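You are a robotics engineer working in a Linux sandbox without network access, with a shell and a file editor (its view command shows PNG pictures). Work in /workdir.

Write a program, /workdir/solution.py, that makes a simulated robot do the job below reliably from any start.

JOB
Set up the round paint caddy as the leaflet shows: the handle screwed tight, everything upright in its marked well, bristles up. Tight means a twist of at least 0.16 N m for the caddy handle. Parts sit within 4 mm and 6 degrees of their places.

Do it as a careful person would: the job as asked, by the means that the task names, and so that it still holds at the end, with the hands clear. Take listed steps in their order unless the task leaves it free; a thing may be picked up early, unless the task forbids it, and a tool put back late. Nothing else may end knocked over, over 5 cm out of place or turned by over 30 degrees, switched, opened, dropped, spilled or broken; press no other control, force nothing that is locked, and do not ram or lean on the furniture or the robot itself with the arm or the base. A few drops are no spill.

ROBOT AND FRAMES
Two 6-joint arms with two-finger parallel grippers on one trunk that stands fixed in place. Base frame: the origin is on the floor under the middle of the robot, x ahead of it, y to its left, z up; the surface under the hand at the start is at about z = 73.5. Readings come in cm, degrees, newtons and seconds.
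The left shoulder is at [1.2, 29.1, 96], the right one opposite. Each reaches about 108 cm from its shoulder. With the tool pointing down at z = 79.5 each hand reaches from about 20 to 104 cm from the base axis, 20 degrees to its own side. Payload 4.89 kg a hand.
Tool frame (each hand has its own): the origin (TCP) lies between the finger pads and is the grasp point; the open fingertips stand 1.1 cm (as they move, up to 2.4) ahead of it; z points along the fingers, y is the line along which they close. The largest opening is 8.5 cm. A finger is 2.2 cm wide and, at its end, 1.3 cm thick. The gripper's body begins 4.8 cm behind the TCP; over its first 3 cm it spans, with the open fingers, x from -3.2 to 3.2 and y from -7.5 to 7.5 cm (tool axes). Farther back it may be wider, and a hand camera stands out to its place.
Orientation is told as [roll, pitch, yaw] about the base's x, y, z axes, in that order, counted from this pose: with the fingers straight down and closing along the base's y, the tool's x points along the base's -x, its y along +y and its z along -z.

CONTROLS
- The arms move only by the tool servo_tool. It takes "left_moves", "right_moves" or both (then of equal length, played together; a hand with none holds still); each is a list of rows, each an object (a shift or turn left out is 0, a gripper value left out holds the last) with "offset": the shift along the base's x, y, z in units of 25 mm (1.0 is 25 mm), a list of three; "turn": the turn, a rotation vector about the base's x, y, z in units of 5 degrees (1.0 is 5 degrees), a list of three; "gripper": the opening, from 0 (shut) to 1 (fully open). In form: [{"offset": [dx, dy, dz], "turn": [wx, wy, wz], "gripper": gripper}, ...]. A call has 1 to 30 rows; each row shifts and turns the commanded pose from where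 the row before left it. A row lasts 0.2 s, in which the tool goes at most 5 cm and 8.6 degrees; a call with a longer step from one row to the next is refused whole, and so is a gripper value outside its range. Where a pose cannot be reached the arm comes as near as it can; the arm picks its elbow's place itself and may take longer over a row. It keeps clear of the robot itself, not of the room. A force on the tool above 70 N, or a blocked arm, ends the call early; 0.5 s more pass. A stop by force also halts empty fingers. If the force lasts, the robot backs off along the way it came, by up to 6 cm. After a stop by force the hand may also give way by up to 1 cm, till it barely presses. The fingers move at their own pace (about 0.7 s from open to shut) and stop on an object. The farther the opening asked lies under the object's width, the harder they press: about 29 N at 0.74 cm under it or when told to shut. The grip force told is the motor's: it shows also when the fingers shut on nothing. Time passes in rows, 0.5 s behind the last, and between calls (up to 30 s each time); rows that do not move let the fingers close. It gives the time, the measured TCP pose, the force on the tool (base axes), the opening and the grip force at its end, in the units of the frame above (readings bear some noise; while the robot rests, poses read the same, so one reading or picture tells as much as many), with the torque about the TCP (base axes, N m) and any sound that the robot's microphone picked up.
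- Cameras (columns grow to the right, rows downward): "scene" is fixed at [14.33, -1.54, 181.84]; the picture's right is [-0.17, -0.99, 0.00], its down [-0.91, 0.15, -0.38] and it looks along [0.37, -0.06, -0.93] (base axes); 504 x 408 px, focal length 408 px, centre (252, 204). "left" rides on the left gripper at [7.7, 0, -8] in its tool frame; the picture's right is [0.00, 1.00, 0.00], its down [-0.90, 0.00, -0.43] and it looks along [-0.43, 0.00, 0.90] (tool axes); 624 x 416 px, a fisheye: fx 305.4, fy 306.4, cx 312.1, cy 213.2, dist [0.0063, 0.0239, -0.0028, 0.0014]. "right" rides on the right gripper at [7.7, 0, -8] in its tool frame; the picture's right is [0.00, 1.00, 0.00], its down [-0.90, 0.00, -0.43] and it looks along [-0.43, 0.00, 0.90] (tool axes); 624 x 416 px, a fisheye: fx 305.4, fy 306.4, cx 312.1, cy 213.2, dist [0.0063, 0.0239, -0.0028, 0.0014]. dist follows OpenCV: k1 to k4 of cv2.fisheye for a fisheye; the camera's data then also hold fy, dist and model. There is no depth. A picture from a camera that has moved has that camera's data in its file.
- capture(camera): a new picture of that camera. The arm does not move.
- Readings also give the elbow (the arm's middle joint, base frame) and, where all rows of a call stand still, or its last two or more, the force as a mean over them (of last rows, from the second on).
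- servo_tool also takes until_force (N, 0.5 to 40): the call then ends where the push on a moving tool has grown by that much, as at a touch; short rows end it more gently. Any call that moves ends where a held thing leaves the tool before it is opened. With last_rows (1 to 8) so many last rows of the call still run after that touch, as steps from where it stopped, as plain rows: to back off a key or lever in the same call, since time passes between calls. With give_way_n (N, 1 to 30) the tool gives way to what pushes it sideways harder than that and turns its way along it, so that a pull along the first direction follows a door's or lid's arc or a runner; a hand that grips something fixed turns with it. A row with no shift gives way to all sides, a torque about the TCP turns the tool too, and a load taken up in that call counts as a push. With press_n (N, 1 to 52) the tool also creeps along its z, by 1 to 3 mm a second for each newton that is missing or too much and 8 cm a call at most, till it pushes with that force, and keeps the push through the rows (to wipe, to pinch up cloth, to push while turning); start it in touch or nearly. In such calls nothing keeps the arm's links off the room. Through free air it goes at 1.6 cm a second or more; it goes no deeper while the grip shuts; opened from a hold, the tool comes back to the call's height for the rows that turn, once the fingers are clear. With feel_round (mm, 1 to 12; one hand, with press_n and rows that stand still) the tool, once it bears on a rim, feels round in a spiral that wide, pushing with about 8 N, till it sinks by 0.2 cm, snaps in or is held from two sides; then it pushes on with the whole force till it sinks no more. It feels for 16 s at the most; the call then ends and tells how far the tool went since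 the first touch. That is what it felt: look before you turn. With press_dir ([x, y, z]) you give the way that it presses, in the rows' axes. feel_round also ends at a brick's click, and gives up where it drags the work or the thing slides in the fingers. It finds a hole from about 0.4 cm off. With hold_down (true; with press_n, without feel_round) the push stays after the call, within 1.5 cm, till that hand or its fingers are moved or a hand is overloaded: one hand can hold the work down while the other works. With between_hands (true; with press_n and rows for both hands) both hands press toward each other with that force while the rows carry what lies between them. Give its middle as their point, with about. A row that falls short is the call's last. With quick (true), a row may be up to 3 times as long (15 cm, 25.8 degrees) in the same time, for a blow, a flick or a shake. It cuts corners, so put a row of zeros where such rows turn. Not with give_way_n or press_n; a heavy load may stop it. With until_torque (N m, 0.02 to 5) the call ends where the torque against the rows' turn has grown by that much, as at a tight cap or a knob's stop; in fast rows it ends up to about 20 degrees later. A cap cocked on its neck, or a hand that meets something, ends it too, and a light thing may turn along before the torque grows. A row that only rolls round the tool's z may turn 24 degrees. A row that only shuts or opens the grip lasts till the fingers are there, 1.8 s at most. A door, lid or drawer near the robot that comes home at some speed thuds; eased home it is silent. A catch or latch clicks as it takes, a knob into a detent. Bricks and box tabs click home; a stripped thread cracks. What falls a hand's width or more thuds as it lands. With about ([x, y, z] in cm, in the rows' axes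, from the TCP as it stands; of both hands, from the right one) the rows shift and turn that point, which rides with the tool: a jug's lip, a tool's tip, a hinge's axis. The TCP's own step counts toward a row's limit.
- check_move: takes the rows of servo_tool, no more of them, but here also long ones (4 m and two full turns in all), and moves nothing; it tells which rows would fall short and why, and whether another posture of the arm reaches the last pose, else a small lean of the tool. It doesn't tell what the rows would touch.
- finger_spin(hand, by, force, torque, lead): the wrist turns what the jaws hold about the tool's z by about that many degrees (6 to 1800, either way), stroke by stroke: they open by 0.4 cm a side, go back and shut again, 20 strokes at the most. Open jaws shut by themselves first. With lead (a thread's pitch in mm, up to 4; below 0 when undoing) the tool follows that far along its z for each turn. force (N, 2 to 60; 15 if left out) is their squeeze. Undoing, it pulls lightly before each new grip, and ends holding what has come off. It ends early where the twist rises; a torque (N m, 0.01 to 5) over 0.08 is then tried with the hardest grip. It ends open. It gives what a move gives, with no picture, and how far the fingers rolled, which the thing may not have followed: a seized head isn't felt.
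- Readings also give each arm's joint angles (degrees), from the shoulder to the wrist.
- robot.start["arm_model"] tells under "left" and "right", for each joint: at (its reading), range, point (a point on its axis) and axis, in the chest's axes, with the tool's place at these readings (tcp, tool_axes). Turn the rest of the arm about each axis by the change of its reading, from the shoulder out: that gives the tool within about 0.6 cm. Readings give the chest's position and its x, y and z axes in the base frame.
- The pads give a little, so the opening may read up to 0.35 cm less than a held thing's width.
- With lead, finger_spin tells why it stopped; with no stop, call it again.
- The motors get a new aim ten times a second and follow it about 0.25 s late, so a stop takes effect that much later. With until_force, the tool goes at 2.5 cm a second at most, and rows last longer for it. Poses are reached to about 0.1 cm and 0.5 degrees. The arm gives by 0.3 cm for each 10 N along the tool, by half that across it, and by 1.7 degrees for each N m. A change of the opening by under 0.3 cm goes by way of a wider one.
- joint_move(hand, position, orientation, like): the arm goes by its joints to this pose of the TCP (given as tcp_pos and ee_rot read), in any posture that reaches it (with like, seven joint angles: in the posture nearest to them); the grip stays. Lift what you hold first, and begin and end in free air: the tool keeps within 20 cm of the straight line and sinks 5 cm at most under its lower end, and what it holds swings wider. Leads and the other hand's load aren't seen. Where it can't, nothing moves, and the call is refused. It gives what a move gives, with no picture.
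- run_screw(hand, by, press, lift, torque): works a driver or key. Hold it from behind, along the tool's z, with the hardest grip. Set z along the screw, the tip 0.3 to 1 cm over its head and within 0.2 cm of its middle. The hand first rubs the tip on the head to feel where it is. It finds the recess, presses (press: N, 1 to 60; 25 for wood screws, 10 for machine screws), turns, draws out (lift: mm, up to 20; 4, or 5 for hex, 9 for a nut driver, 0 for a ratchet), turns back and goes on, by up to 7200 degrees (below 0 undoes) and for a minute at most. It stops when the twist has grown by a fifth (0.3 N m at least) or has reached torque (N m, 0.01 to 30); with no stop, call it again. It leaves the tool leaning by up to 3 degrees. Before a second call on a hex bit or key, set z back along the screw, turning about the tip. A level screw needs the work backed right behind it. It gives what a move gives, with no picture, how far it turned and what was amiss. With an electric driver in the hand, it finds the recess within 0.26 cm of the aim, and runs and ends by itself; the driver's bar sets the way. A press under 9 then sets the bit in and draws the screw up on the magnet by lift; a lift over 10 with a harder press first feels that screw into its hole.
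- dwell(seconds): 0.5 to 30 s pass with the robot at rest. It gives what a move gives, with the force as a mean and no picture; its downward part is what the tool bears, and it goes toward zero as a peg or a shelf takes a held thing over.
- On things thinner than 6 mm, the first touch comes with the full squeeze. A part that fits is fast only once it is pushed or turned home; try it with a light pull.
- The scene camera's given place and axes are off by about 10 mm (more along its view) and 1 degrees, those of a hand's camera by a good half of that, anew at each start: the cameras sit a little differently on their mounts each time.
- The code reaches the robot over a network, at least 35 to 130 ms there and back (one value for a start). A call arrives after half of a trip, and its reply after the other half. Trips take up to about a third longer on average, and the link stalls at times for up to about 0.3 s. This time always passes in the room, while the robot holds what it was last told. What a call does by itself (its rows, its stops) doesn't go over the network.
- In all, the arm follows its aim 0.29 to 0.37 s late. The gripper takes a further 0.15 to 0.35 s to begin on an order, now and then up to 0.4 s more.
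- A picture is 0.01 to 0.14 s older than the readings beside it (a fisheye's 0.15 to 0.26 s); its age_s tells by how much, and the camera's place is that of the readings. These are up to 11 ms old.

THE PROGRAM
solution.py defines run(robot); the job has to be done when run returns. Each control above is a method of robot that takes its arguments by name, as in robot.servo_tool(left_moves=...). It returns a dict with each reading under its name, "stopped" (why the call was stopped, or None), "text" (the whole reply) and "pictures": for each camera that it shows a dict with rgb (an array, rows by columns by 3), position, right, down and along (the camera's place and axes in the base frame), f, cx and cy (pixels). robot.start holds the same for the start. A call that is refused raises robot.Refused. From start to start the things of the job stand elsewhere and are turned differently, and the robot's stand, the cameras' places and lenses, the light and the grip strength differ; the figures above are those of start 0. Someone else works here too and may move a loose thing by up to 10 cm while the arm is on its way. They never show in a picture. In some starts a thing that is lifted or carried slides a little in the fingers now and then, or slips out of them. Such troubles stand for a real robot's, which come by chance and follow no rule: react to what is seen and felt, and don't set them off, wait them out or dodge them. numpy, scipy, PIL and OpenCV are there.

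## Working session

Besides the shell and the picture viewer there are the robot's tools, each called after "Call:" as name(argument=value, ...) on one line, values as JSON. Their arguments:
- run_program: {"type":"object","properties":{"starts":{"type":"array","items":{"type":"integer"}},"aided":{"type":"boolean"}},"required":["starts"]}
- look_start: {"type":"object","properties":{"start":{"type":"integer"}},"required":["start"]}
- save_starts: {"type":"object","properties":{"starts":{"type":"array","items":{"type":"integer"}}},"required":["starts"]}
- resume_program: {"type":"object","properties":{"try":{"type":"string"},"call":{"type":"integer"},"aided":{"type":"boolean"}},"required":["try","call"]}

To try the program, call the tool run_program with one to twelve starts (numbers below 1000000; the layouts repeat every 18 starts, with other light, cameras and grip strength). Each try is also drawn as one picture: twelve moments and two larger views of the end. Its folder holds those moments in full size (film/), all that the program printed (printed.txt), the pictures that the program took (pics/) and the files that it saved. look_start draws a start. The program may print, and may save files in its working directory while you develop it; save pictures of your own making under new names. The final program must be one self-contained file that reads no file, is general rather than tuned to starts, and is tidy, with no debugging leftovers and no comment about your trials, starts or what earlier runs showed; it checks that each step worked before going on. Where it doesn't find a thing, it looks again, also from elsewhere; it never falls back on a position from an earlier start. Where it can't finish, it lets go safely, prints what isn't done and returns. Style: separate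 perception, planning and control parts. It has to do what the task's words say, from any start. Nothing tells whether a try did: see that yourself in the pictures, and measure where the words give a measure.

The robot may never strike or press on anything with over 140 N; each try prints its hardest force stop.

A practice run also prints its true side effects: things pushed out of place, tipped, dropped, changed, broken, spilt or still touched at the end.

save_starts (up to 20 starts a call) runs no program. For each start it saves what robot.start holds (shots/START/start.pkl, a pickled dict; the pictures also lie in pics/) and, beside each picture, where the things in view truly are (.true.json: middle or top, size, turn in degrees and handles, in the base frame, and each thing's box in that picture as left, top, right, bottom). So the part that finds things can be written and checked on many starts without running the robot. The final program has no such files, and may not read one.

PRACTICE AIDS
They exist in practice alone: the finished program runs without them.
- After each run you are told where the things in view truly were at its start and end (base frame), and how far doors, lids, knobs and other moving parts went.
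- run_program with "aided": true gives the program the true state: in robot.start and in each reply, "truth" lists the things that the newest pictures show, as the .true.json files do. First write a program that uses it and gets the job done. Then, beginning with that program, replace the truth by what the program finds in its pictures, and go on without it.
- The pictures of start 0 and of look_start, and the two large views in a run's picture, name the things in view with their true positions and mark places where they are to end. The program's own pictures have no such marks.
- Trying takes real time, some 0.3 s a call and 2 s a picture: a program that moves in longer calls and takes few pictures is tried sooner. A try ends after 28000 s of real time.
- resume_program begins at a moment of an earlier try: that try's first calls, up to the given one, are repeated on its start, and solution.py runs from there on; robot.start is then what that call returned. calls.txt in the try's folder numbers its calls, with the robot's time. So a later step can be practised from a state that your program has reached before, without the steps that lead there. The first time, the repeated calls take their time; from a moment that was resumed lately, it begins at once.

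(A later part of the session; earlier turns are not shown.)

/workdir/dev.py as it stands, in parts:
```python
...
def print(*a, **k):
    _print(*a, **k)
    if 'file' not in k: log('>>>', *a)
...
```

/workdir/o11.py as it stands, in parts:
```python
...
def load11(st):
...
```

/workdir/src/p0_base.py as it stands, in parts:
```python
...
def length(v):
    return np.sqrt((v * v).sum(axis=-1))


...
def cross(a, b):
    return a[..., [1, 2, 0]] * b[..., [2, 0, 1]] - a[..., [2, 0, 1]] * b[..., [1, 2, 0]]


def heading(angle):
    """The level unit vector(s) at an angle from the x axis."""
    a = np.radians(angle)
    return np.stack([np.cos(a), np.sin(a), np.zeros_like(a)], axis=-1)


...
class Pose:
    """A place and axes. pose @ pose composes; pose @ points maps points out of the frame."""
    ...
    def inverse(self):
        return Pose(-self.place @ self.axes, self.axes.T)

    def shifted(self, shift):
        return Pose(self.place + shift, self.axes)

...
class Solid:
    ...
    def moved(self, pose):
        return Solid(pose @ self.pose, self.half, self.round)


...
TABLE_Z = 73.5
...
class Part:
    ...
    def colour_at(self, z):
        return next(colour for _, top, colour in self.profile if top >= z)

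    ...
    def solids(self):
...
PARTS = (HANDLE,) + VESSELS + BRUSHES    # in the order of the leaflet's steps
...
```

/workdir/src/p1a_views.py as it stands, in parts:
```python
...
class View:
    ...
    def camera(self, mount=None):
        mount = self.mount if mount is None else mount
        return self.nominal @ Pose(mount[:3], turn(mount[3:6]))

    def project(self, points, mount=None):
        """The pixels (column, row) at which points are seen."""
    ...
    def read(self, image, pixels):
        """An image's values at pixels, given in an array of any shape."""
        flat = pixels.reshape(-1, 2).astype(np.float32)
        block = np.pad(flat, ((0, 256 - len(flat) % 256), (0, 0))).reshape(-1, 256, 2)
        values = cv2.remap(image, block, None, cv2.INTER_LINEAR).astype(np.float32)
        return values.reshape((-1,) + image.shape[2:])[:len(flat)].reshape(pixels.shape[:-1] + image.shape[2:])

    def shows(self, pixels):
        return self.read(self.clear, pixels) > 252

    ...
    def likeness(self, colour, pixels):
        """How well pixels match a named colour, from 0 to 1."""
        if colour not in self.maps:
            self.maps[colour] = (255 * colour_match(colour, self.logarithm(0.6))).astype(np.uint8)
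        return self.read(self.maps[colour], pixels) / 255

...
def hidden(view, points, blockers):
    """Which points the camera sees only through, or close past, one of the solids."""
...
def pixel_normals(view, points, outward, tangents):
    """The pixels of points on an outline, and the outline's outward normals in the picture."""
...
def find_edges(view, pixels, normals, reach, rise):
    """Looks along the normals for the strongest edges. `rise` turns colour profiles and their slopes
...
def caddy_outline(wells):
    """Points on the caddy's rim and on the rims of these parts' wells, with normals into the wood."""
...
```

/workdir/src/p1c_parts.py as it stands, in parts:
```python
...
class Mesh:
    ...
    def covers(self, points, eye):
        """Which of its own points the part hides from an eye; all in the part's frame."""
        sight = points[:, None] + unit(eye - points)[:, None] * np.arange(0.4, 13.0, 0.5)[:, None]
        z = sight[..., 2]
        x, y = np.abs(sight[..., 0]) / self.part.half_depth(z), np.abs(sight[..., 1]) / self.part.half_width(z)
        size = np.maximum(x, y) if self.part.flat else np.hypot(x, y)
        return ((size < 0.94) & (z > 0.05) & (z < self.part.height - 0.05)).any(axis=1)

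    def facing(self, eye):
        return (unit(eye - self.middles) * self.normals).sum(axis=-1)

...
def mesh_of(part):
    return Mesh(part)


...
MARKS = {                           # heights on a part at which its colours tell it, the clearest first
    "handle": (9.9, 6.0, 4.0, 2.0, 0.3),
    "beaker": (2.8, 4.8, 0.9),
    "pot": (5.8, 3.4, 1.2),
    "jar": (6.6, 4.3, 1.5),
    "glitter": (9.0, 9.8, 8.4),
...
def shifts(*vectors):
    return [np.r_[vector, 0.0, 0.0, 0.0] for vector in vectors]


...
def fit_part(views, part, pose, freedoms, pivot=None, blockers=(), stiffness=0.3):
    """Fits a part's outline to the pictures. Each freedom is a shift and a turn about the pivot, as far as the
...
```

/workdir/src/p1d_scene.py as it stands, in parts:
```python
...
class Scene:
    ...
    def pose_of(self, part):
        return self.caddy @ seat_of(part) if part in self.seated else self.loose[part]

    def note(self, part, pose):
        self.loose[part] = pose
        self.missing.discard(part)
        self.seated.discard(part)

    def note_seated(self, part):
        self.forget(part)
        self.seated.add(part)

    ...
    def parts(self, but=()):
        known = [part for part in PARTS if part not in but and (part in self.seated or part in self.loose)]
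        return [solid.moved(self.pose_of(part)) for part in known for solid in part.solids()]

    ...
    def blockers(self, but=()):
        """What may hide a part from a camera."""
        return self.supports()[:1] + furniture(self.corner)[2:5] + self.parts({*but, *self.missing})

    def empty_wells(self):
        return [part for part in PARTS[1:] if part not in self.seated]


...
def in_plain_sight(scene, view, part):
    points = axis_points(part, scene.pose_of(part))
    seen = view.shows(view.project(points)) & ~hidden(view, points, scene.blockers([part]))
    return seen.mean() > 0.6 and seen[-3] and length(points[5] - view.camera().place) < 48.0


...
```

View /workdir/v/a.png

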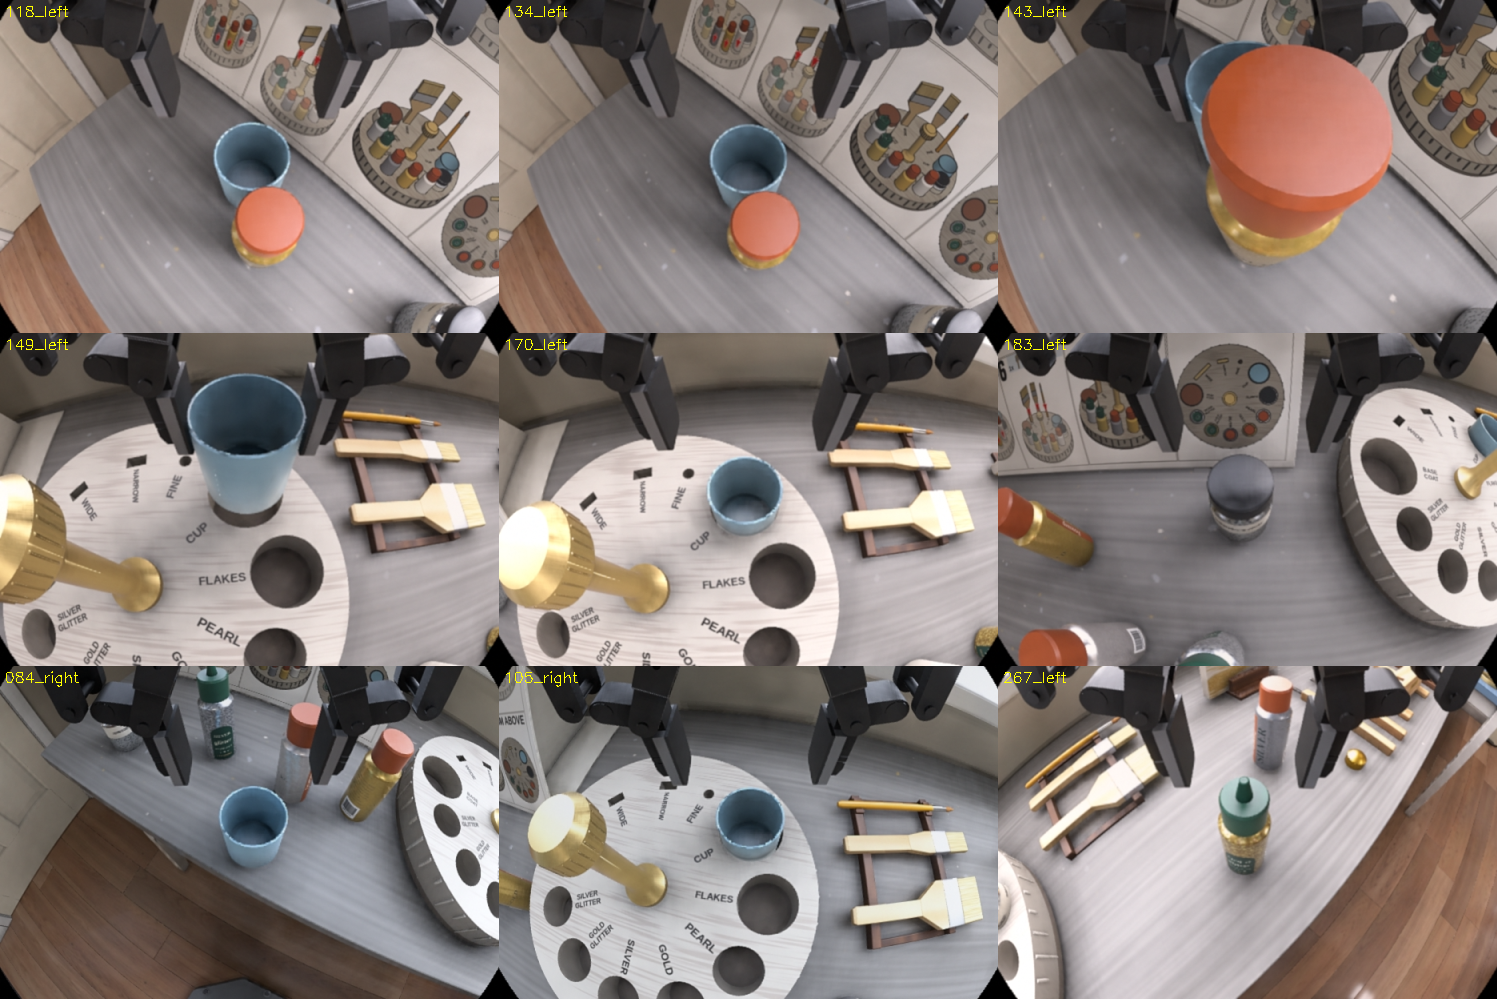

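```bash
cd /workdir && cat > e2.py <<'E'
exec(open('/workdir/o11.py').read())
def presence(views, part, pose, blockers):
    mesh, colour, matches = mesh_of(part), part.colour_at(MARKS[part.kind][0]), []
    cols=np.where(mesh.colours=='top',part.profile[-1][2],mesh.colours)
    for view in views:
        eye = pose.inverse() @ view.camera().place
        points = mesh.middles[(mesh.facing(eye) > 0.25) & (cols == colour)[:, None]]
        pixels = view.project(pose @ points)
        seen = view.shows(pixels) & ~mesh.covers(points, eye)
        seen[seen] = ~hidden(view, pose @ points[seen], blockers)
        matches += list(view.likeness(colour, pixels[seen]))
    return sum(matches) / max(len(matches), 12)
R={}
for st in (0,1):
    V,sc,held,L=load11(st)
    for l in L:
        m=re.search(r'PLAN (\w+ \w+( jar)?)',l)
        if m: part=next(p for p in PARTS if p.name.startswith(m[1]))
        m=re.search(r'seat .* v(\d+) ',l) 
        if m: sc.note_seated(part)
        m=m or re.search(r'recheck v(\d+) ',l)
        if not m or int(m[1])>84: continue
        v=V[int(m[1])]
        if st==1 and int(m[1])==23: sc.note(part,Pose((68.2,51.6,TABLE_Z)))
        for p in PARTS:
            if p is part or in_plain_sight(sc,v,p):
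                pose=sc.pose_of(p); bl=sc.blockers([p])
                for off in (0,4.0):
                    g=pose.shifted(heading(int(m[1])*77.)*off)
                    q,sh=fit_part([v],p,g,shifts(X,Y),blockers=bl)
                    R.setdefault((p.kind,off>0),[]).append((sh,presence([v],p,q,bl),likeness([v],p,q.place[None],q.z[None],bl)[0],p is part))
for (k,off),r in sorted(R.items()):
    r=np.array(r,float); w=r[:,3]>0
    if not off: print(k,'n',len(r),'| wanted share',r[w,0],'pres',r[w,1],'| others share pct',np.percentile(r[~w,0],[0,10,50]) if (~w).any() else '','pres',np.percentile(r[~w,1],[0,10,50]) if (~w).any() else '','like',np.percentile(r[~w,2],[0,10,50]) if (~w).any() else '')
    else: print('      off: share',np.percentile(r[:,0],[50,90,100]),'pres',np.percentile(r[:,1],[50,90,100]),'prod',np.percentile(r[:,0]*r[:,1],[50,90,100]))
E
export OMP_NUM_THREADS=1 OPENBLAS_NUM_THREADS=1; time python3 e2.py
```

```text
beaker n 7 | wanted share [0.89 0.85 0.15 0.73 0.72 0.85] pres [0.93 0.88 0.   0.99 0.98 0.9 ] | others share pct [0.81 0.81 0.81] pres [0.97 0.97 0.97] like [0.8 0.8 0.8]
      off: share [0.25 0.32 0.38] pres [0.12 0.51 0.64] prod [0.03 0.11 0.12]
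glitter n 21 | wanted share [0.87 0.77 0.74 0.76 0.84 0.73 0.7  0.76] pres [0.94 0.87 0.95 0.93 0.94 0.77 0.99 0.98] | others share pct [0.56 0.69 0.77] pres [0.71 0.88 0.98] like [0.   0.16 0.46]
      off: share [0.24 0.4  0.6 ] pres [0.   0.02 0.52] prod [0.   0.01 0.12]
handle n 12 | wanted share [0.7  0.62 0.64 0.59] pres [0.71 0.71 0.72 0.71] | others share pct [0.6  0.62 0.69] pres [0.73 0.73 0.75] like [0.84 0.85 0.86]
      off: share [0.25 0.34 0.41] pres [0.15 0.51 0.7 ] prod [0.04 0.13 0.23]
jar n 7 | wanted share [0.65 0.74 0.7  0.57 0.8 ] pres [0.89 0.99 0.98 0.59 0.96] | others share pct [0.75 0.76 0.78] pres [1. 1. 1.] like [0.78 0.78 0.78]
      off: share [0.24 0.34 0.37] pres [0.03 0.27 0.37] prod [0.01 0.08 0.14]
metallic n 32 | wanted share [0.84 0.77 0.84 0.74 0.85 0.78 0.71] pres [1.   0.99 1.   0.95 1.   1.   1.  ] | others share pct [0.59 0.64 0.84] pres [0.77 0.99 1.  ] like [0.  0.2 0.8]
      off: share [0.23 0.44 0.88] pres [0.   0.15 1.  ] prod [0.   0.04 0.88]
narrow chip brush n 6 | wanted share [] pres [] | others share pct [0.66 0.68 0.83] pres [0.87 0.87 0.9 ] like [0.8  0.8  0.84]
      off: share [0.44 0.49 0.53] pres [0.68 0.79 0.8 ] prod [0.3  0.38 0.42]
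pot n 5 | wanted share [0.68 0.77 0.78 0.76] pres [0.45 0.31 0.24 0.3 ] | others share pct [0.8 0.8 0.8] pres [0.38 0.38 0.38] like [0.76 0.76 0.76]
      off: share [0.2  0.3  0.35] pres [0.11 0.26 0.3 ] prod [0.02 0.06 0.07]
round brush n 6 | wanted share [] pres [] | others share pct [0.51 0.57 0.65] pres [0.8  0.84 0.89] like [0.72 0.79 0.86]
      off: share [0.52 0.7  0.73] pres [0.32 0.69 0.75] prod [0.16 0.42 0.43]
wide chip brush n 12 | wanted share [0.82] pres [0.99] | others share pct [0.58 0.71 0.77] pres [0.73 0.78 0.88] like [0.7  0.72 0.76]
      off: share [0.35 0.45 0.48] pres [0.67 0.84 0.84] prod [0.23 0.29 0.38]
real	0m39.359s
user	0m36.876s
sys	0m2.404s
```

Call:
run_program(starts=[0,4,6,9], aided=true)

```text
start 0: the program ran to its end; ended at 1566 s after 707 calls; force stops 0; side effects: none; picture: runs/012_start0/film.png
truly, at the start (base frame, cm): round paint caddy middle [58.5, -6.0, 76.3], turned -90.0 degrees; sealed base coat jar middle [43.1, -26.6, 77.2], turned 142.0 degrees; sealed silver glitter bottle middle [52.8, 27.6, 79.3], turned -42.0 degrees; sealed gold glitter bottle middle [50.8, -46.4, 79.3], turned 131.0 degrees; sealed silver metallic bottle middle [50.5, -24.3, 78.6], turned -87.0 degrees; sealed gold metallic bottle middle [53.1, 11.4, 78.6], turned 113.0 degrees; sealed pearl metallic bottle middle [51.5, 18.2, 78.6], turned 6.0 degrees; sealed flake pot middle [49.0, 40.1, 76.8], turned -11.0 degrees; blue mixing beaker middle [44.5, 18.8, 76.3], turned -174.0 degrees; fine detail brush middle [72.1, -29.3, 75.1], turned 10.0 degrees; narrow chip brush middle [67.7, -30.1, 75.1], turned 10.0 degrees; wide chip brush middle [61.0, -31.3, 75.1], turned 10.0 degrees; caddy handle middle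 [61.5, -44.3, 79.1], turned -122.0 degrees; little moon picture middle [69.5, -56.5, 79.8], turned -90.0 degrees; brass knob middle [55.0, -54.5, 74.4], turned 90.0 degrees; brass knob middle [48.0, -54.5, 74.4], turned 90.0 degrees
truly, at the end (base frame, cm): round paint caddy middle [58.4, -6.0, 76.3], turned -91.0 degrees; sealed base coat jar middle [59.7, 3.3, 78.4], turned 133.0 degrees; sealed silver glitter bottle middle [54.0, 2.4, 80.5], turned -60.0 degrees; sealed gold glitter bottle middle [50.4, -1.0, 80.5], turned 173.0 degrees; sealed silver metallic bottle middle [49.0, -5.9, 79.8], turned -134.0 degrees; sealed gold metallic bottle middle [50.4, -10.7, 79.8], turned 99.0 degrees; sealed pearl metallic bottle middle [53.9, -14.3, 79.8], turned -53.0 degrees; sealed flake pot middle [59.1, -15.4, 78.0], turned -37.0 degrees; blue mixing beaker middle [64.4, -13.1, 77.5], turned -177.0 degrees; fine detail brush middle [72.1, -29.3, 75.1], turned 10.0 degrees; narrow chip brush middle [48.8, 15.6, 74.7], turned 86.0 degrees; wide chip brush middle [65.4, 0.3, 83.1], turned -48.0 degrees; caddy handle middle [58.4, -6.0, 83.5], turned -84.0 degrees; brass knob middle [48.0, -54.5, 74.4], turned 90.0 degrees; brass knob middle [55.0, -54.5, 74.4], turned 90.0 degrees; easel mast middle [54.0, -60.5, 74.2], turned -90.0 degrees
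Trying again: the fingers did not get hold of the mixing beaker.
Trying again: the mixing beaker is no longer where it was.
Trying again: the narrow brush cannot be brought over its place.
Trying again: the narrow brush cannot be brought over its place.
Trying again: the narrow brush is no longer where it was.
Trying again: the narrow brush is no longer where it was.
Trying again: the narrow brush is no longer where it was.
Trying again: the narrow brush is no longer where it was.
Trying again: the narrow brush is no longer where it was.
Trying again: the narrow brush is no longer where it was.
Trying again: the narrow brush is no longer where it was.
Trying again: the narrow brush is no longer where it was.
Giving up: the narrow brush could not be put in its place.
Not done: narrow brush, fine brush.

start 4: the program ran to its end; ended at 2646 s after 1039 calls; force stops 0; side effects: none; picture: runs/012_start4/film.png
truly, at the start (base frame, cm): round paint caddy middle [82.1, -8.9, 76.3], turned -90.0 degrees; sealed base coat jar middle [68.2, -32.7, 77.2], turned -75.0 degrees; sealed silver glitter bottle middle [75.9, 8.7, 79.3], turned 50.0 degrees; sealed gold glitter bottle middle [65.0, -49.6, 79.3], turned -100.0 degrees; sealed silver metallic bottle middle [66.9, -41.7, 78.6], turned -12.0 degrees; sealed gold metallic bottle middle [76.7, 28.2, 78.6], turned 88.0 degrees; sealed pearl metallic bottle middle [78.1, 19.3, 78.6], turned -156.0 degrees; sealed flake pot middle [69.4, 28.9, 76.8], turned -94.0 degrees; blue mixing beaker middle [68.9, 16.0, 76.3], turned 98.0 degrees; fine detail brush middle [95.2, -41.4, 75.1], turned -17.0 degrees; narrow chip brush middle [90.9, -40.1, 75.1], turned -17.0 degrees; wide chip brush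 middle [84.4, -38.0, 75.1], turned -17.0 degrees; caddy handle middle [75.5, -30.0, 79.1], turned -82.0 degrees; brass knob middle [68.0, -59.5, 74.4], turned 90.0 degrees
truly, at the end (base frame, cm): round paint caddy middle [82.0, -8.8, 76.3], turned -90.0 degrees; sealed base coat jar middle [83.4, 0.5, 78.4], turned -8.0 degrees; sealed silver glitter bottle middle [77.7, -0.4, 80.5], turned 93.0 degrees; sealed gold glitter bottle middle [74.1, -4.0, 80.5], turned -41.0 degrees; sealed silver metallic bottle middle [72.7, -8.9, 79.8], turned 93.0 degrees; sealed gold metallic bottle middle [73.9, -13.6, 79.8], turned 59.0 degrees; sealed pearl metallic bottle middle [77.5, -17.1, 79.8], turned -169.0 degrees; sealed flake pot middle [82.8, -18.1, 78.0], turned -120.0 degrees; blue mixing beaker middle [88.2, -15.7, 77.5], turned 80.0 degrees; fine detail brush middle [95.2, -41.4, 75.1], turned -17.0 degrees; narrow chip brush middle [65.6, -27.8, 74.7], turned -94.0 degrees; wide chip brush middle [89.0, -2.4, 83.1], turned 133.0 degrees; caddy handle middle [82.0, -8.8, 83.5], turned -61.0 degrees; brass knob middle [68.0, -59.5, 74.4], turned 90.0 degrees; brass knob middle [75.0, -59.5, 74.4], turned 90.0 degrees; easel mast middle [74.0, -65.5, 74.2], turned -90.0 degrees
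Trying again: the narrow brush cannot be brought over its place.
Trying again: the narrow brush cannot be found.
Trying again: the narrow brush cannot be found.
Trying again: the narrow brush cannot be found.
Trying again: the narrow brush cannot be found.
Trying again: the narrow brush cannot be found.
Trying again: the right hand was stopped: the arm fell short.
Trying again: the left hand was stopped: the arm fell short.
Trying again: the narrow brush cannot be found.
Giving up: the narrow brush could not be put in its place.
Not done: narrow brush, fine brush.

start 6: the program ran to its end; ended at 2621 s after 1102 calls; force stops 0; side effects: none; picture: runs/012_start6/film.png
truly, at the start (base frame, cm): round paint caddy middle [61.1, 4.7, 76.3], turned -92.0 degrees; sealed base coat jar middle [60.6, -22.9, 77.2], turned -106.0 degrees; sealed silver glitter bottle middle [55.2, 31.4, 79.3], turned 147.0 degrees; sealed gold glitter bottle middle [57.8, -34.8, 79.3], turned -81.0 degrees; sealed silver metallic bottle middle [82.4, -2.8, 78.6], turned -132.0 degrees; sealed gold metallic bottle middle [65.2, 25.2, 78.6], turned -5.0 degrees; sealed pearl metallic bottle middle [63.2, 35.4, 78.6], turned -9.0 degrees; sealed flake pot middle [58.8, 23.7, 76.8], turned -116.0 degrees; blue mixing beaker middle [59.1, 43.7, 76.3], turned 2.0 degrees; fine detail brush middle [81.5, -22.7, 75.1], turned -3.0 degrees; narrow chip brush middle [77.0, -22.4, 75.1], turned -3.0 degrees; wide chip brush middle [70.3, -22.1, 75.1], turned -3.0 degrees; caddy handle middle [53.9, -13.2, 79.1], turned 16.0 degrees; little moon picture middle [74.5, -46.5, 79.8], turned -90.0 degrees; brass knob middle [60.0, -44.5, 74.4], turned 90.0 degrees; leaflet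 middle [79.1, 41.8, 86.8], turned -89.0 degrees
truly, at the end (base frame, cm): round paint caddy middle [61.1, 4.7, 76.3], turned -92.0 degrees; sealed base coat jar middle [62.7, 14.0, 78.4], turned -72.0 degrees; sealed silver glitter bottle middle [57.1, 13.2, 80.5], turned 173.0 degrees; sealed gold glitter bottle middle [53.2, 9.8, 80.5], turned -54.0 degrees; sealed silver metallic bottle middle [51.8, 5.0, 79.8], turned -61.0 degrees; sealed gold metallic bottle middle [52.9, 0.1, 79.8], turned -38.0 degrees; sealed pearl metallic bottle middle [56.5, -3.5, 79.8], turned -10.0 degrees; sealed flake pot middle [61.5, -4.7, 78.0], turned -111.0 degrees; blue mixing beaker middle [67.1, -2.6, 77.5], turned -3.0 degrees; fine detail brush middle [81.5, -22.7, 75.1], turned -3.0 degrees; narrow chip brush middle [53.8, 28.6, 74.7], turned 84.0 degrees; wide chip brush middle [68.2, 10.9, 83.1], turned -49.0 degrees; caddy handle middle [61.1, 4.7, 83.5], turned 39.0 degrees; brass knob middle [53.0, -44.5, 74.4], turned 90.0 degrees; easel mast middle [59.0, -50.5, 74.2], turned -90.0 degrees; easel mast middle [59.0, -55.5, 74.2], turned -90.0 degrees
Trying again: the flake pot slipped out of the fingers.
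Trying again: the pearl metallic slipped out of the fingers.
Trying again: the silver metallic slipped out of the fingers.
Trying again: the narrow brush cannot be brought over its place.
Trying again: the narrow brush cannot be brought over its place.
Trying again: the narrow brush cannot be found.
Trying again: the narrow brush cannot be found.
Trying again: the narrow brush cannot be found.
Trying again: the left hand was stopped: the arm fell short.
Trying again: the narrow brush cannot be found.
Trying again: the narrow brush cannot be found.
Trying again: the right hand was stopped: the arm fell short.
Trying again: the narrow brush cannot be found.
Giving up: the narrow brush could not be put in its place.
Not done: narrow brush, fine brush.

start 9: the program ran to its end; ended at 2440 s after 954 calls; force stops 0; side effects: none; picture: runs/012_start9/film.png
truly, at the start (base frame, cm): round paint caddy middle [82.9, -1.5, 76.3], turned 0.0 degrees; sealed base coat jar middle [64.8, -20.5, 77.2], turned -6.0 degrees; sealed silver glitter bottle middle [64.7, 24.5, 79.3], turned 90.0 degrees; sealed gold glitter bottle middle [63.1, -41.7, 79.3], turned -90.0 degrees; sealed silver metallic bottle middle [69.7, -31.2, 78.6], turned -66.0 degrees; sealed gold metallic bottle middle [74.6, 18.5, 78.6], turned 8.0 degrees; sealed pearl metallic bottle middle [71.0, 42.8, 78.6], turned 93.0 degrees; sealed flake pot middle [79.6, 28.9, 76.8], turned 33.0 degrees; blue mixing beaker middle [67.0, 33.3, 76.3], turned -158.0 degrees; fine detail brush middle [97.5, -30.1, 75.1], turned -6.0 degrees; narrow chip brush middle [93.0, -29.6, 75.1], turned -6.0 degrees; wide chip brush middle [86.3, -28.9, 75.1], turned -6.0 degrees; caddy handle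 middle [75.7, -24.2, 79.1], turned 128.0 degrees; brass knob middle [68.0, -49.5, 74.4], turned 90.0 degrees
truly, at the end (base frame, cm): round paint caddy middle [82.9, -1.5, 76.3], turned -1.0 degrees; sealed base coat jar middle [73.5, 0.0, 78.4], turned 0.0 degrees; sealed silver glitter bottle middle [74.5, -5.8, 80.5], turned 27.0 degrees; sealed gold glitter bottle middle [77.9, -9.4, 80.5], turned -62.0 degrees; sealed silver metallic bottle middle [82.8, -10.9, 79.8], turned -67.0 degrees; sealed gold metallic bottle middle [87.5, -9.6, 79.8], turned 23.0 degrees; sealed pearl metallic bottle middle [91.1, -6.2, 79.8], turned 109.0 degrees; sealed flake pot middle [92.3, -0.9, 78.0], turned 7.0 degrees; blue mixing beaker middle [89.9, 4.7, 77.5], turned 167.0 degrees; fine detail brush middle [97.5, -30.1, 75.1], turned -6.0 degrees; narrow chip brush middle [93.0, -29.6, 75.1], turned -6.0 degrees; wide chip brush middle [76.7, 5.5, 83.1], turned -138.0 degrees; caddy handle middle [82.9, -1.5, 83.5], turned 151.0 degrees; brass knob middle [68.0, -49.5, 74.4], turned 90.0 degrees; easel mast middle [74.0, -55.5, 74.2], turned -90.0 degrees; easel mast middle [74.0, -60.5, 74.2], turned -90.0 degrees
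Trying again: the pearl metallic is no longer where it was.
Trying again: the wide brush does not sit in its place.
Trying again: the wide brush cannot be found.
Trying again: the wide brush cannot be found.
Trying again: the wide brush cannot be found.
Trying again: the wide brush cannot be found.
Trying again: the left hand was stopped: the arm fell short.
Trying again: the wide brush cannot be found.
Trying again: the wide brush cannot be found.
Trying again: the right hand was stopped: the arm fell short.
Trying again: the wide brush cannot be found.
Giving up: the wide brush could not be put in its place.
Not done: wide brush, narrow brush, fine brush.
```

```bash
cd /workdir; sort -k2 -n /tmp/mon.txt | tail -2; grep -h END runs/012*/log.txt; for s in 0 4; do echo "== $s"; grep -A32 -m1 "PLAN wide" runs/012_start$s/log.txt | cut -c1-210; done; grep -A60 -m1 "PLAN narrow" runs/012_start0/log.txt | tail -38 | cut -c1-200
```

```text
13:54:11 1278 5.55 9
13:53:41 1325 4.80 9
[707] END t 1566.2 cpu 242
[1039] END t 2645.6 cpu 719
[1102] END t 2620.7 cpu 686
[954] END t 2440.3 cpu 778
== 0
[298] PLAN wide brush right lean 90 cost 2.0  t 704.7 cpu 123 mem 309 14:08
[302]  recheck v62 missing [] [ 60.92 -31.29  75.06] moved [0.01 0.2  0.  ] sh 0.88 pr 1.00 TRUE [61.0, -31.3, 75.1] tilt 90 yaw 10.0
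[306]  grip r [ 60.46 -28.98  76.81] [  0.1   0.4 -79.3] F[-0.5  0.4  0. ] o1.59 width 1.60 err [-0.03 -0.03 -0.07]
[309] PASS_OVER
[316]   held v65,64 LOCATE foot [6.09 0.   1.02] d [ 0.06  0.   -0.72] swing 5.0 share 0.55 mid [ 50.14 -26.04  88.03] [ 50.2  -26.08  87.97] TRUE [50.1, -26.0, 88.0] tilt 58 yaw -90.0
[322]  grip l [ 46.82 -24.46  90.34] [ 49.9 -35.7 -90.3] F[0.5 0.3 1. ] o0.88 width 0.84 err [-0.07  0.02  0.07]
[328]   held v67,66 LOCATE foot [ 0.17  0.   12.62] d [ 0.08  0.   -0.21] swing -0.1 share 0.65 mid [ 50.21 -26.09  88.  ] [ 50.05 -25.94  88.06] TRUE [50.1, -26.0, 88.0] tilt 59 yaw -91.0
[332]  caddy v68 [58.32 -5.98] -90.76 share 0.80
[336]   stop servo_tool stopped in row 25 (left hand): the force on the tool changed by as muc [] l [65.42  0.21 87.42] [ -0.2   0.  -47.8] F[ 0.7 -0.7  0.4] o0.88 
[336]  lower left 0.10 err [-0.01 -0.03  0.1 ] l [65.42  0.21 87.42] [ -0.2   0.  -47.8] F[ 0.7 -0.7  0.4] o0.88
[340]  seat wide brush v69 None sh 0.75 pr 0.19 [65.28  0.34 83.1 ] TRUE [65.4, 0.3, 83.1] tilt 0 yaw -48.0
[349]  seat wide brush v70,71,72 (array([ 0.03,  0.06, -0.17]), 'lean 0.5') sh 0.66 pr 0.87 [65.28  0.34 83.1 ] TRUE [65.4, 0.3, 83.1] tilt 0 yaw -48.0
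[349] PLAN narrow brush right lean 90 cost 2.1  t 807.4 cpu 134 mem 309 14:10
[353]  recheck v73 missing [] [ 67.64 -30.11  74.97] moved [-0.17 -0.09  0.  ] sh 0.85 pr 1.00 TRUE [67.7, -30.1, 75.1] tilt 90 yaw 10.0
[359]  grip r [ 67.21 -27.73  76.59] [ -0.3  -0.8 -79.6] F[ 0.   0.  -0.9] o1.57 width 1.60 err [-0.   -0.01  0.02]
[362] PASS_OVER
[369]   held v76,75 LOCATE foot [ 6.01 -0.    1.66] d [-0.   -0.    0.04] swing -1.0 share 0.51 mid [ 50.12 -26.09  87.97] [ 50.19 -26.05  88.03] TRUE [50.3, -26.0, 88.1] tilt 55 yaw -90.0
[375]  grip l [ 47.06 -24.19  90.67] [ 44.9 -36.  -90.4] F[0.3 0.8 0. ] o0.87 width 0.84 err [-0.03  0.01  0.01]
[381]   held v78,77 LOCATE foot [ 0.21  0.   12.85] d [ 0.08  0.   -0.04] swing 0.2 share 0.76 mid [ 50.2  -26.03  88.03] [ 50.17 -25.98  88.03] TRUE [50.2, -26.0, 88.0] tilt 54 yaw -90.0
[385]  caddy v79 [58.35 -6.  ] -90.77 share 0.42
[385] FIND_CADDY
[394]  caddy v80,81,82 [58.33 -5.98] -90.77 share 0.96
[398]  caddy v83 [58.36 -6.01] -90.82 share 0.43
[398] FIND_CADDY
[407]  caddy v84,85,86 [58.35 -5.97] -90.86 share 0.94
[411]  caddy v87 [58.36 -6.04] -90.88 share 0.43
[411] FIND_CADDY
[420]  caddy v88,89,90 [58.34 -5.97] -90.84 share 0.94
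[424]  caddy v91 [58.36 -6.03] -90.87 share 0.40
[424] FIND_CADDY
[433]  caddy v92,93,94 [58.34 -5.98] -90.81 share 0.95
[437]  caddy v95 [58.36 -6.02] -90.84 share 0.38
[437] FIND_CADDY
== 4
[312] PLAN wide brush right lean 90 cost 2.2  t 729.0 cpu 100 mem 333 14:08
[316]  recheck v62 missing [] [ 84.48 -37.98  75.12] moved [ 0.   -0.05  0.  ] sh 0.79 pr 1.00 TRUE [84.4, -38.0, 75.1] tilt 90 yaw -17.0
[322]  grip r [ 85.13 -35.65  76.86] [   0.3   -0.1 -106.9] F[0.1 0.3 0.3] o1.61 width 1.60 err [ 0.02 -0.06 -0.08]
[325] PASS_OVER
[331]   held v65,64 LOCATE foot [5.93 0.   1.79] d [-0.06  0.    0.06] swing -0.6 share 0.58 mid [ 70.17 -28.69  88.08] [ 70.16 -28.68  88.14] TRUE [70.2, -28.7, 88.1] tilt 35 yaw 120.0
[339]  grip l [ 71.39 -26.42  91.83] [-40.3 -43.9 -39.5] F[ 0.2  0.7 -0.5] o0.9 width 0.84 err [ 0.04  0.01 -0.02]
[345]   held v67,66 LOCATE foot [ 6.44 -0.   11.21] d [ 0.04 -0.    0.01] swing -0.3 share 0.62 mid [ 70.15 -28.69  88.15] [ 70.11 -28.65  88.1 ] TRUE [70.2, -28.7, 88.1] tilt 35 yaw 121.0
[349]  caddy v68 [82.07 -8.83] -90.18 share 0.85
[351]  lower left 0.03 err [0.03 0.06 0.03] l [89.06 -2.43 87.65] [ -0.1 -29.5 -46.9] F[-1.3 -0.8 -0.1] o0.9
[355]  seat wide brush v69 None sh 0.67 pr 0.00 [88.96 -2.44 83.1 ] TRUE [89.0, -2.4, 83.1] tilt 0 yaw 133.0
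[365]  seat wide brush v70,71,72 (array([ 0.09,  0.18, -0.02]), 'lean 0.6') sh 0.63 pr 0.85 [88.96 -2.44 83.1 ] TRUE [89.0, -2.4, 83.1] tilt 0 yaw 133.0
[365] PLAN narrow brush right lean 75 cost 2.3 relay [ 67.2  -19.52  73.92] t 839.1 cpu 114 mem 333 14:10
[368]  recheck v73 missing [] [ 90.92 -40.05  75.12] moved [ 0.01 -0.    0.  ] sh 0.88 pr 1.00 TRUE [90.9, -40.1, 75.1] tilt 90 yaw -17.0
[375]  grip r [ 91.49 -38.23  76.73] [  -0.3   14.8 -107.3] F[0.6 0.5 1.1] o1.6 width 1.67 err [-0.06  0.   -0.02]
[378] SET_DOWN
[380]   stop servo_tool stopped in row 18 (right hand): the force on the tool changed by as mu [] r [ 67.09 -26.11  76.14] [ -0.2  14.8 -90.1] F[0.2 0.1 0.5] o1.6 
[384]  recheck v75 missing [] [ 67.15 -27.97  73.92] moved [-0.09 -0.05  0.  ] sh 0.85 pr 1.00 TRUE [67.1, -28.0, 73.9] tilt 90 yaw 0.0
[384] PLAN narrow brush left lean 90 cost 5.6  t 878.9 cpu 116 mem 333 14:11
[388]  recheck v76 missing ['fine brush'] [ 67.12 -28.01  73.92] moved [ 0.05 -0.04  0.  ] sh 0.87 pr 0.90 TRUE [67.1, -28.0, 73.9] tilt 90 yaw 0.0
[398]  grip l [ 67.14 -25.63  75.94] [  0.2  -0.3 -90.5] F[-1.1  0.4 -0.2] o1.58 width 1.60 err [-0.02  0.01 -0.01]
[401] PASS_OVER
[408]   held v79,78 LOCATE foot [6.05 0.   2.  ] d [0.02 0.   0.01] swing -0.4 share 0.50 mid [70.18 11.17 87.97] [70.16 11.21 87.98] TRUE [70.2, 11.2, 88.0] tilt 55 yaw 18.0
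[416]  grip r [70.1   7.45 90.6 ] [ 75.2 -43.1 -24.8] F[-0.2 -0.2 -0.2] o0.91 width 0.84 err [-0.02 -0.04 -0.09]
[422]   held v81,80 LOCATE foot [ 8.22  0.   10.01] d [-0.08  0.    0.02] swing -0.2 share 0.72 mid [70.18 11.18 87.94] [70.22 11.17 87.97] TRUE [70.2, 11.2, 87.9] tilt 54 yaw 18.0
[426]  caddy v82 [82.09 -8.75] -90.41 share 0.33
[426] FIND_CADDY
[435]  caddy v83,84,85 [82.02 -8.8 ] -90.02 share 0.94
[439]  caddy v86 [82.07 -8.78] -90.42 share 0.32
[439] FIND_CADDY
[448]  caddy v87,88,89 [82.02 -8.8 ] -89.97 share 0.94
[452]  caddy v90 [82.05 -8.78] -90.46 share 0.32
[452] FIND_CADDY
[461]  caddy v91,92,93 [82.04 -8.79] -90.02 share 0.94
[447] PUT_AWAY
[447] SET_DOWN
[450]   stop servo_tool stopped in row 10 (left hand): the force on the tool changed by as muc [] l [47.4  19.92 79.01] [-60.7  56.2  25.3] F[ 0.  -0.9  0.2] o0.87 
[454]  recheck v99 missing ['narrow brush'] [47.3  15.91 73.92] moved [0. 0. 0.] sh 0.18 pr 0.00 TRUE [51.2, 16.0, 73.9] tilt 90 yaw 175.0
[466]  recheck v100,101,102,103 missing ['narrow brush']
[466]  find_missing v100,101,102,103 missing [] {'narrow brush': ([51.1, 16.0, 73.9], np.float64(0.0))}
[466] PLAN narrow brush right lean 90 cost 4.8  t 1037.8 cpu 171 mem 309 14:16
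[470]  recheck v104 missing [] [51.17 16.01 73.94] moved [0.04 0.06 0.  ] sh 0.89 pr 1.00 TRUE [51.2, 16.0, 73.9] tilt 90 yaw 175.0
[478]  grip r [50.88 13.75 76.04] [-2.1  0.1 85.3] F[0.4 0.1 0.9] o1.58 width 1.60 err [-0.12  0.02 -0.01]
[481] PASS_OVER
[488]   held v107,106 LOCATE foot [6.19 0.   2.25] d [0.07 0.   0.13] swing -0.7 share 0.52 mid [ 50.24 -25.91  88.05] [ 50.28 -25.95  87.99] TRUE [50.3, -25.9, 88.0] tilt 55 yaw -88.0
[492]  grip l [ 47.18 -24.09  90.56] [ 44.4 -35.8 -89.7] F[ 0.9  0.4 -0.4] o0.87 width 0.84 err [0.02 0.03 0.06]
[498]   held v109,108 LOCATE foot [ 0.04 -0.   12.75] d [ 0.05 -0.   -0.08] swing 0.1 share 0.79 mid [ 50.27 -25.96  87.98] [ 50.21 -25.9   88.01] TRUE [50.2, -25.9, 88.0] tilt 54 yaw -90.0
[502]  caddy v110 [58.35 -6.02] -89.71 share 0.42
[502] FIND_CADDY
[511]  caddy v111,112,113 [58.36 -5.97] -90.78 share 0.94
[515]  caddy v114 [58.35 -6.03] -90.78 share 0.42
[515] FIND_CADDY
[524]  caddy v115,116,117 [58.33 -5.99] -90.83 share 0.94
[528]  caddy v118 [58.34 -6.03] -89.95 share 0.40
[528] FIND_CADDY
[537]  caddy v119,120,121 [58.34 -5.98] -90.75 share 0.94
[541]  caddy v122 [58.35 -6.03] -90.78 share 0.38
[541] FIND_CADDY
[550]  caddy v123,124,125 [58.33 -5.97] -90.83 share 0.95
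[554]  caddy v126 [58.35 -6.04] -89.13 share 0.38
[554] FIND_CADDY
[563]  caddy v127,128,129 [58.35 -5.99] -90.81 share 0.94
[564] >>> Trying again: the narrow brush cannot be brought over its place.
[564] PUT_AWAY
[564] SET_DOWN
[571]  recheck v130 missing ['narrow brush'] [47.3  15.91 73.92] moved [0. 0. 0.] sh 0.30 pr 0.01 TRUE [48.8, 15.6, 74.7] tilt 87 yaw 86.0
[583]  recheck v131,132,133,134 missing []
[583]  find_missing v131,132,133,134 missing [] {}
[583] PLAN narrow brush right lean 90 cost 1.8  t 1273.7 cpu 204 mem 309 14:22
[587]  recheck v135 missing ['narrow brush'] [48.17 15.66 75.08] moved [0. 0. 0.] sh 0.38 pr 0.41 TRUE [48.8, 15.6, 74.7] tilt 87 yaw 86.0
[587] >>> Trying again: the narrow brush is no longer where it was.
[600]  recheck v136,137,138,139 missing []
```

```bash
cd /workdir && F0=($(ls runs/012_start0/pics/*.png | grep -v '/000_'| sort -V)); F4=($(ls runs/012_start4/pics/*.png | grep -v '/000_'| sort -V)); python3 vz.py v/a.png 3 0.8 ${F0[68]} ${F0[69]} ${F0[79]} ${F4[68]} ${F4[69]} ${F4[82]} ${F0[130]} ${F0[131]} ${F0[135]}; grep -h "seat wide" runs/012_start9/log.txt | cut -c1-200; grep -A9 "slipped" runs/012_start6/log.txt | cut -c1-190 | grep -v "^--" | grep "slipped\|find_missing\|PLAN\|recheck v[0-9]* "; grep -B1 "slipped" runs/012_start6/log.txt | grep stop | cut -c1-220
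```

```text
[338]  seat wide brush v65 (array([-0.07, -0.06, -1.78]), 'lean 3.3') sh 0.72 pr 0.90 [76.61  5.53 83.1 ] TRUE [76.7, 5.5, 83.1] tilt 0 yaw -138.0
[347]  seat wide brush v66,67,68 None sh 0.51 pr 0.31 [76.61  5.53 83.1 ] TRUE [76.7, 5.5, 83.1] tilt 0 yaw -138.0
[119] >>> Trying again: the flake pot slipped out of the fingers.
[131]  find_missing v23,24,25,26 missing [] {'flake pot': ([58.4, 24.0, 76.8], np.float64(1.0))}
[131] PLAN flake pot left lean 0 cost 0.6  t 356.5 cpu 77 mem 311 14:00
[134]  recheck v27 missing [] [58.33 23.99 76.8 ] moved [-0.03  0.02  0.  ] sh 0.78 pr 1.00 TRUE [58.3, 24.0, 76.8] tilt 0 yaw -114.0
[157] PLAN base coat jar right lean 0 cost 0.6  t 409.7 cpu 83 mem 311 14:01
[161]  recheck v31 missing [] [ 60.66 -22.89  77.2 ] moved [-0.    0.01  0.  ] sh 0.71 pr 0.98 TRUE [60.6, -22.9, 77.2] tilt 0 yaw -106.0
[249] >>> Trying again: the pearl metallic slipped out of the fingers.
[261]  find_missing v45,46,47,48 missing [] {'pearl metallic': ([63.3, 35.6, 78.6], np.float64(1.0))}
[261] PLAN pearl metallic left lean 0 cost 0.5  t 600.0 cpu 101 mem 311 14:05
[264]  recheck v49 missing [] [63.23 35.6  78.6 ] moved [-0.05  0.01  0.  ] sh 0.89 pr 0.90 TRUE [63.2, 35.6, 78.6] tilt 0 yaw -9.0
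[285] PLAN gold metallic left lean 0 cost 0.5  t 647.9 cpu 105 mem 311 14:06
[288]  recheck v53 missing [] [65.19 25.23 78.6 ] moved [-0.01  0.02  0.  ] sh 0.89 pr 1.00 TRUE [65.2, 25.2, 78.6] tilt 0 yaw -5.0
[327] >>> Trying again: the silver metallic slipped out of the fingers.
[339]  find_missing v59,60,61,62 missing [] {'silver metallic': ([78.8, -2.8, 78.6], np.float64(1.0))}
[339] PLAN silver metallic right lean 0 cost 0.6  t 751.8 cpu 125 mem 311 14:08
[342]  recheck v63 missing [] [78.78 -2.79 78.6 ] moved [-0.01  0.04  0.  ] sh 0.62 pr 0.73 TRUE [78.8, -2.8, 78.6] tilt 0 yaw -134.0
[362] PLAN wide brush right lean 90 cost 2.3  t 802.3 cpu 129 mem 311 14:09
[119]   stop servo_tool stopped in row 11 (left hand): the held thing left the tool; the comma ['heard: thud'] l [58.92 23.8  97.37] [  0.1   0.1 -14.8] F[ 0.7 -0.4 -0.6] o0.0 
[249]   stop servo_tool stopped in row 9 (left hand): the held thing left the tool; the comman [] l [63.13 35.43 96.01] [-0.1  0.1  0.1] F[ 0.1 -0.3  0.2] o0.0 
[327]   stop servo_tool stopped in row 9 (right hand): the held thing left the tool; the comma [] r [76.02 -3.51 88.9 ] [  0.  -29.7  -1.4] F[ 1.7  0.7 -0.9] o0.0 
```

View /workdir/v/a.png

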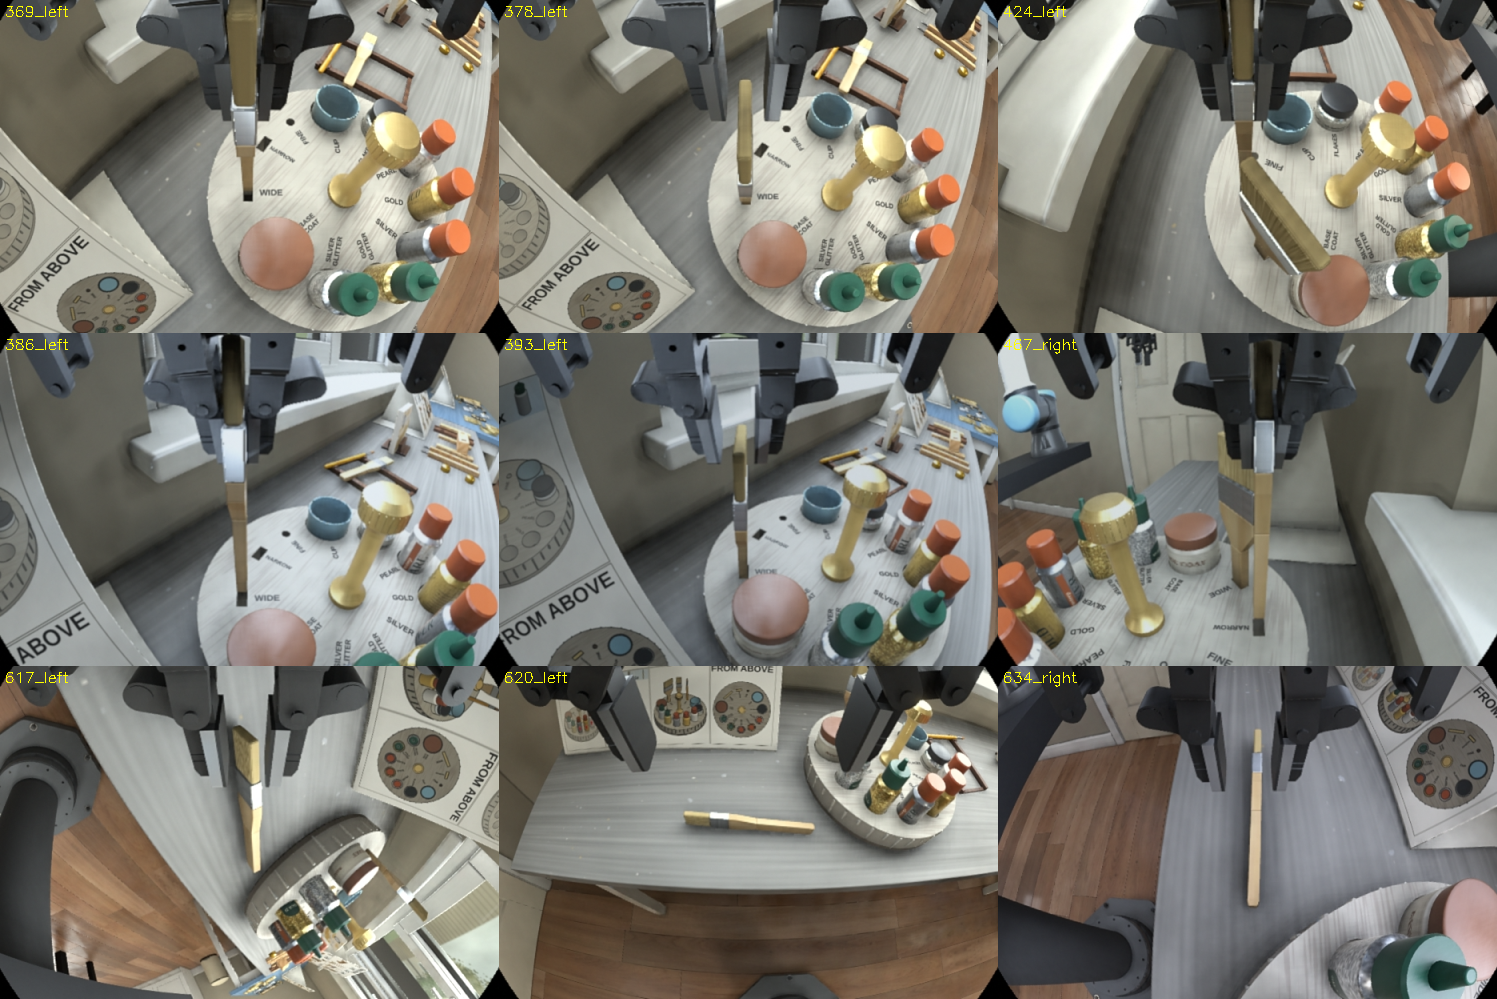

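```bash
cd /workdir && grep -A12 "PLAN mixing" runs/012_start0/log.txt | cut -c1-190 | head -9; cat > e3.py <<'E'
exec(open('/workdir/off.py').read())
ims=[]
for st,i,h in ((0,79,'left'),(4,82,'right'),(0,80,None),(0,68,'left')):
    R=Run(f'runs/012_start{st}'); v=R.view(i); sc=R.scene(i); bl=sc.parts()
    if h: H=R.hold(i,h); bl+=[s.moved(H.pose) for s in H.part.solids()]
    o,n=caddy_outline(sc.empty_wells()); pts=sc.caddy@o; out=n@sc.caddy.axes.T
    px,nr=pixel_normals(v,pts,out,cross(Z,out)); e,s=find_edges(v,px,nr,2,lambda _,sl:sl.mean(axis=-1))
    vis=v.shows(px)&~hidden(v,pts,bl); im=cv2.resize(v.rgb,None,fx=2,fy=2,interpolation=cv2.INTER_CUBIC)
    for p,q,a,b in zip(px,e,s,vis):
        cv2.circle(im,tuple((p*2+.5).astype(int)),2,(0,0,255) if not b else (255,0,0) if a<=0.06 else (0,255,0) if length(p-q)<1 else (255,255,0),-1)
    ims.append(im[100:,250:1150])
cv2.imwrite('v/a.png',np.vstack([np.hstack(ims[:2]),np.hstack(ims[2:])])[...,::-1])
E
python3 e3.py
```

```text
[75] PLAN mixing beaker right lean 0 cost 0.6  t 254.2 cpu 65 mem 309 13:58
[78]  recheck v18 missing [] [44.37 18.83 76.3 ] moved [ 0.13 -0.05  0.  ] sh 0.82 pr 0.99 TRUE [44.5, 18.8, 76.3] tilt 0 yaw -174.0
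[85] >>> Trying again: the fingers did not get hold of the mixing beaker.
[85] PLAN mixing beaker right lean 0 cost 0.6  t 275.5 cpu 69 mem 309 13:58
[88]  recheck v19 missing ['mixing beaker'] [44.37 18.83 76.3 ] moved [0. 0. 0.] sh 0.04 pr 0.00 TRUE [48.2, 9.6, 76.3] tilt 0 yaw -173.0
[88] >>> Trying again: the mixing beaker is no longer where it was.
[101]  recheck v20,21,22,23 missing ['mixing beaker']
[101]  find_missing v20,21,22,23 missing [] {'mixing beaker': ([48.2, 9.6, 76.3], np.float64(1.0))}
[101] PLAN mixing beaker right lean 0 cost 1.7  t 307.6 cpu 84 mem 309 13:59
```

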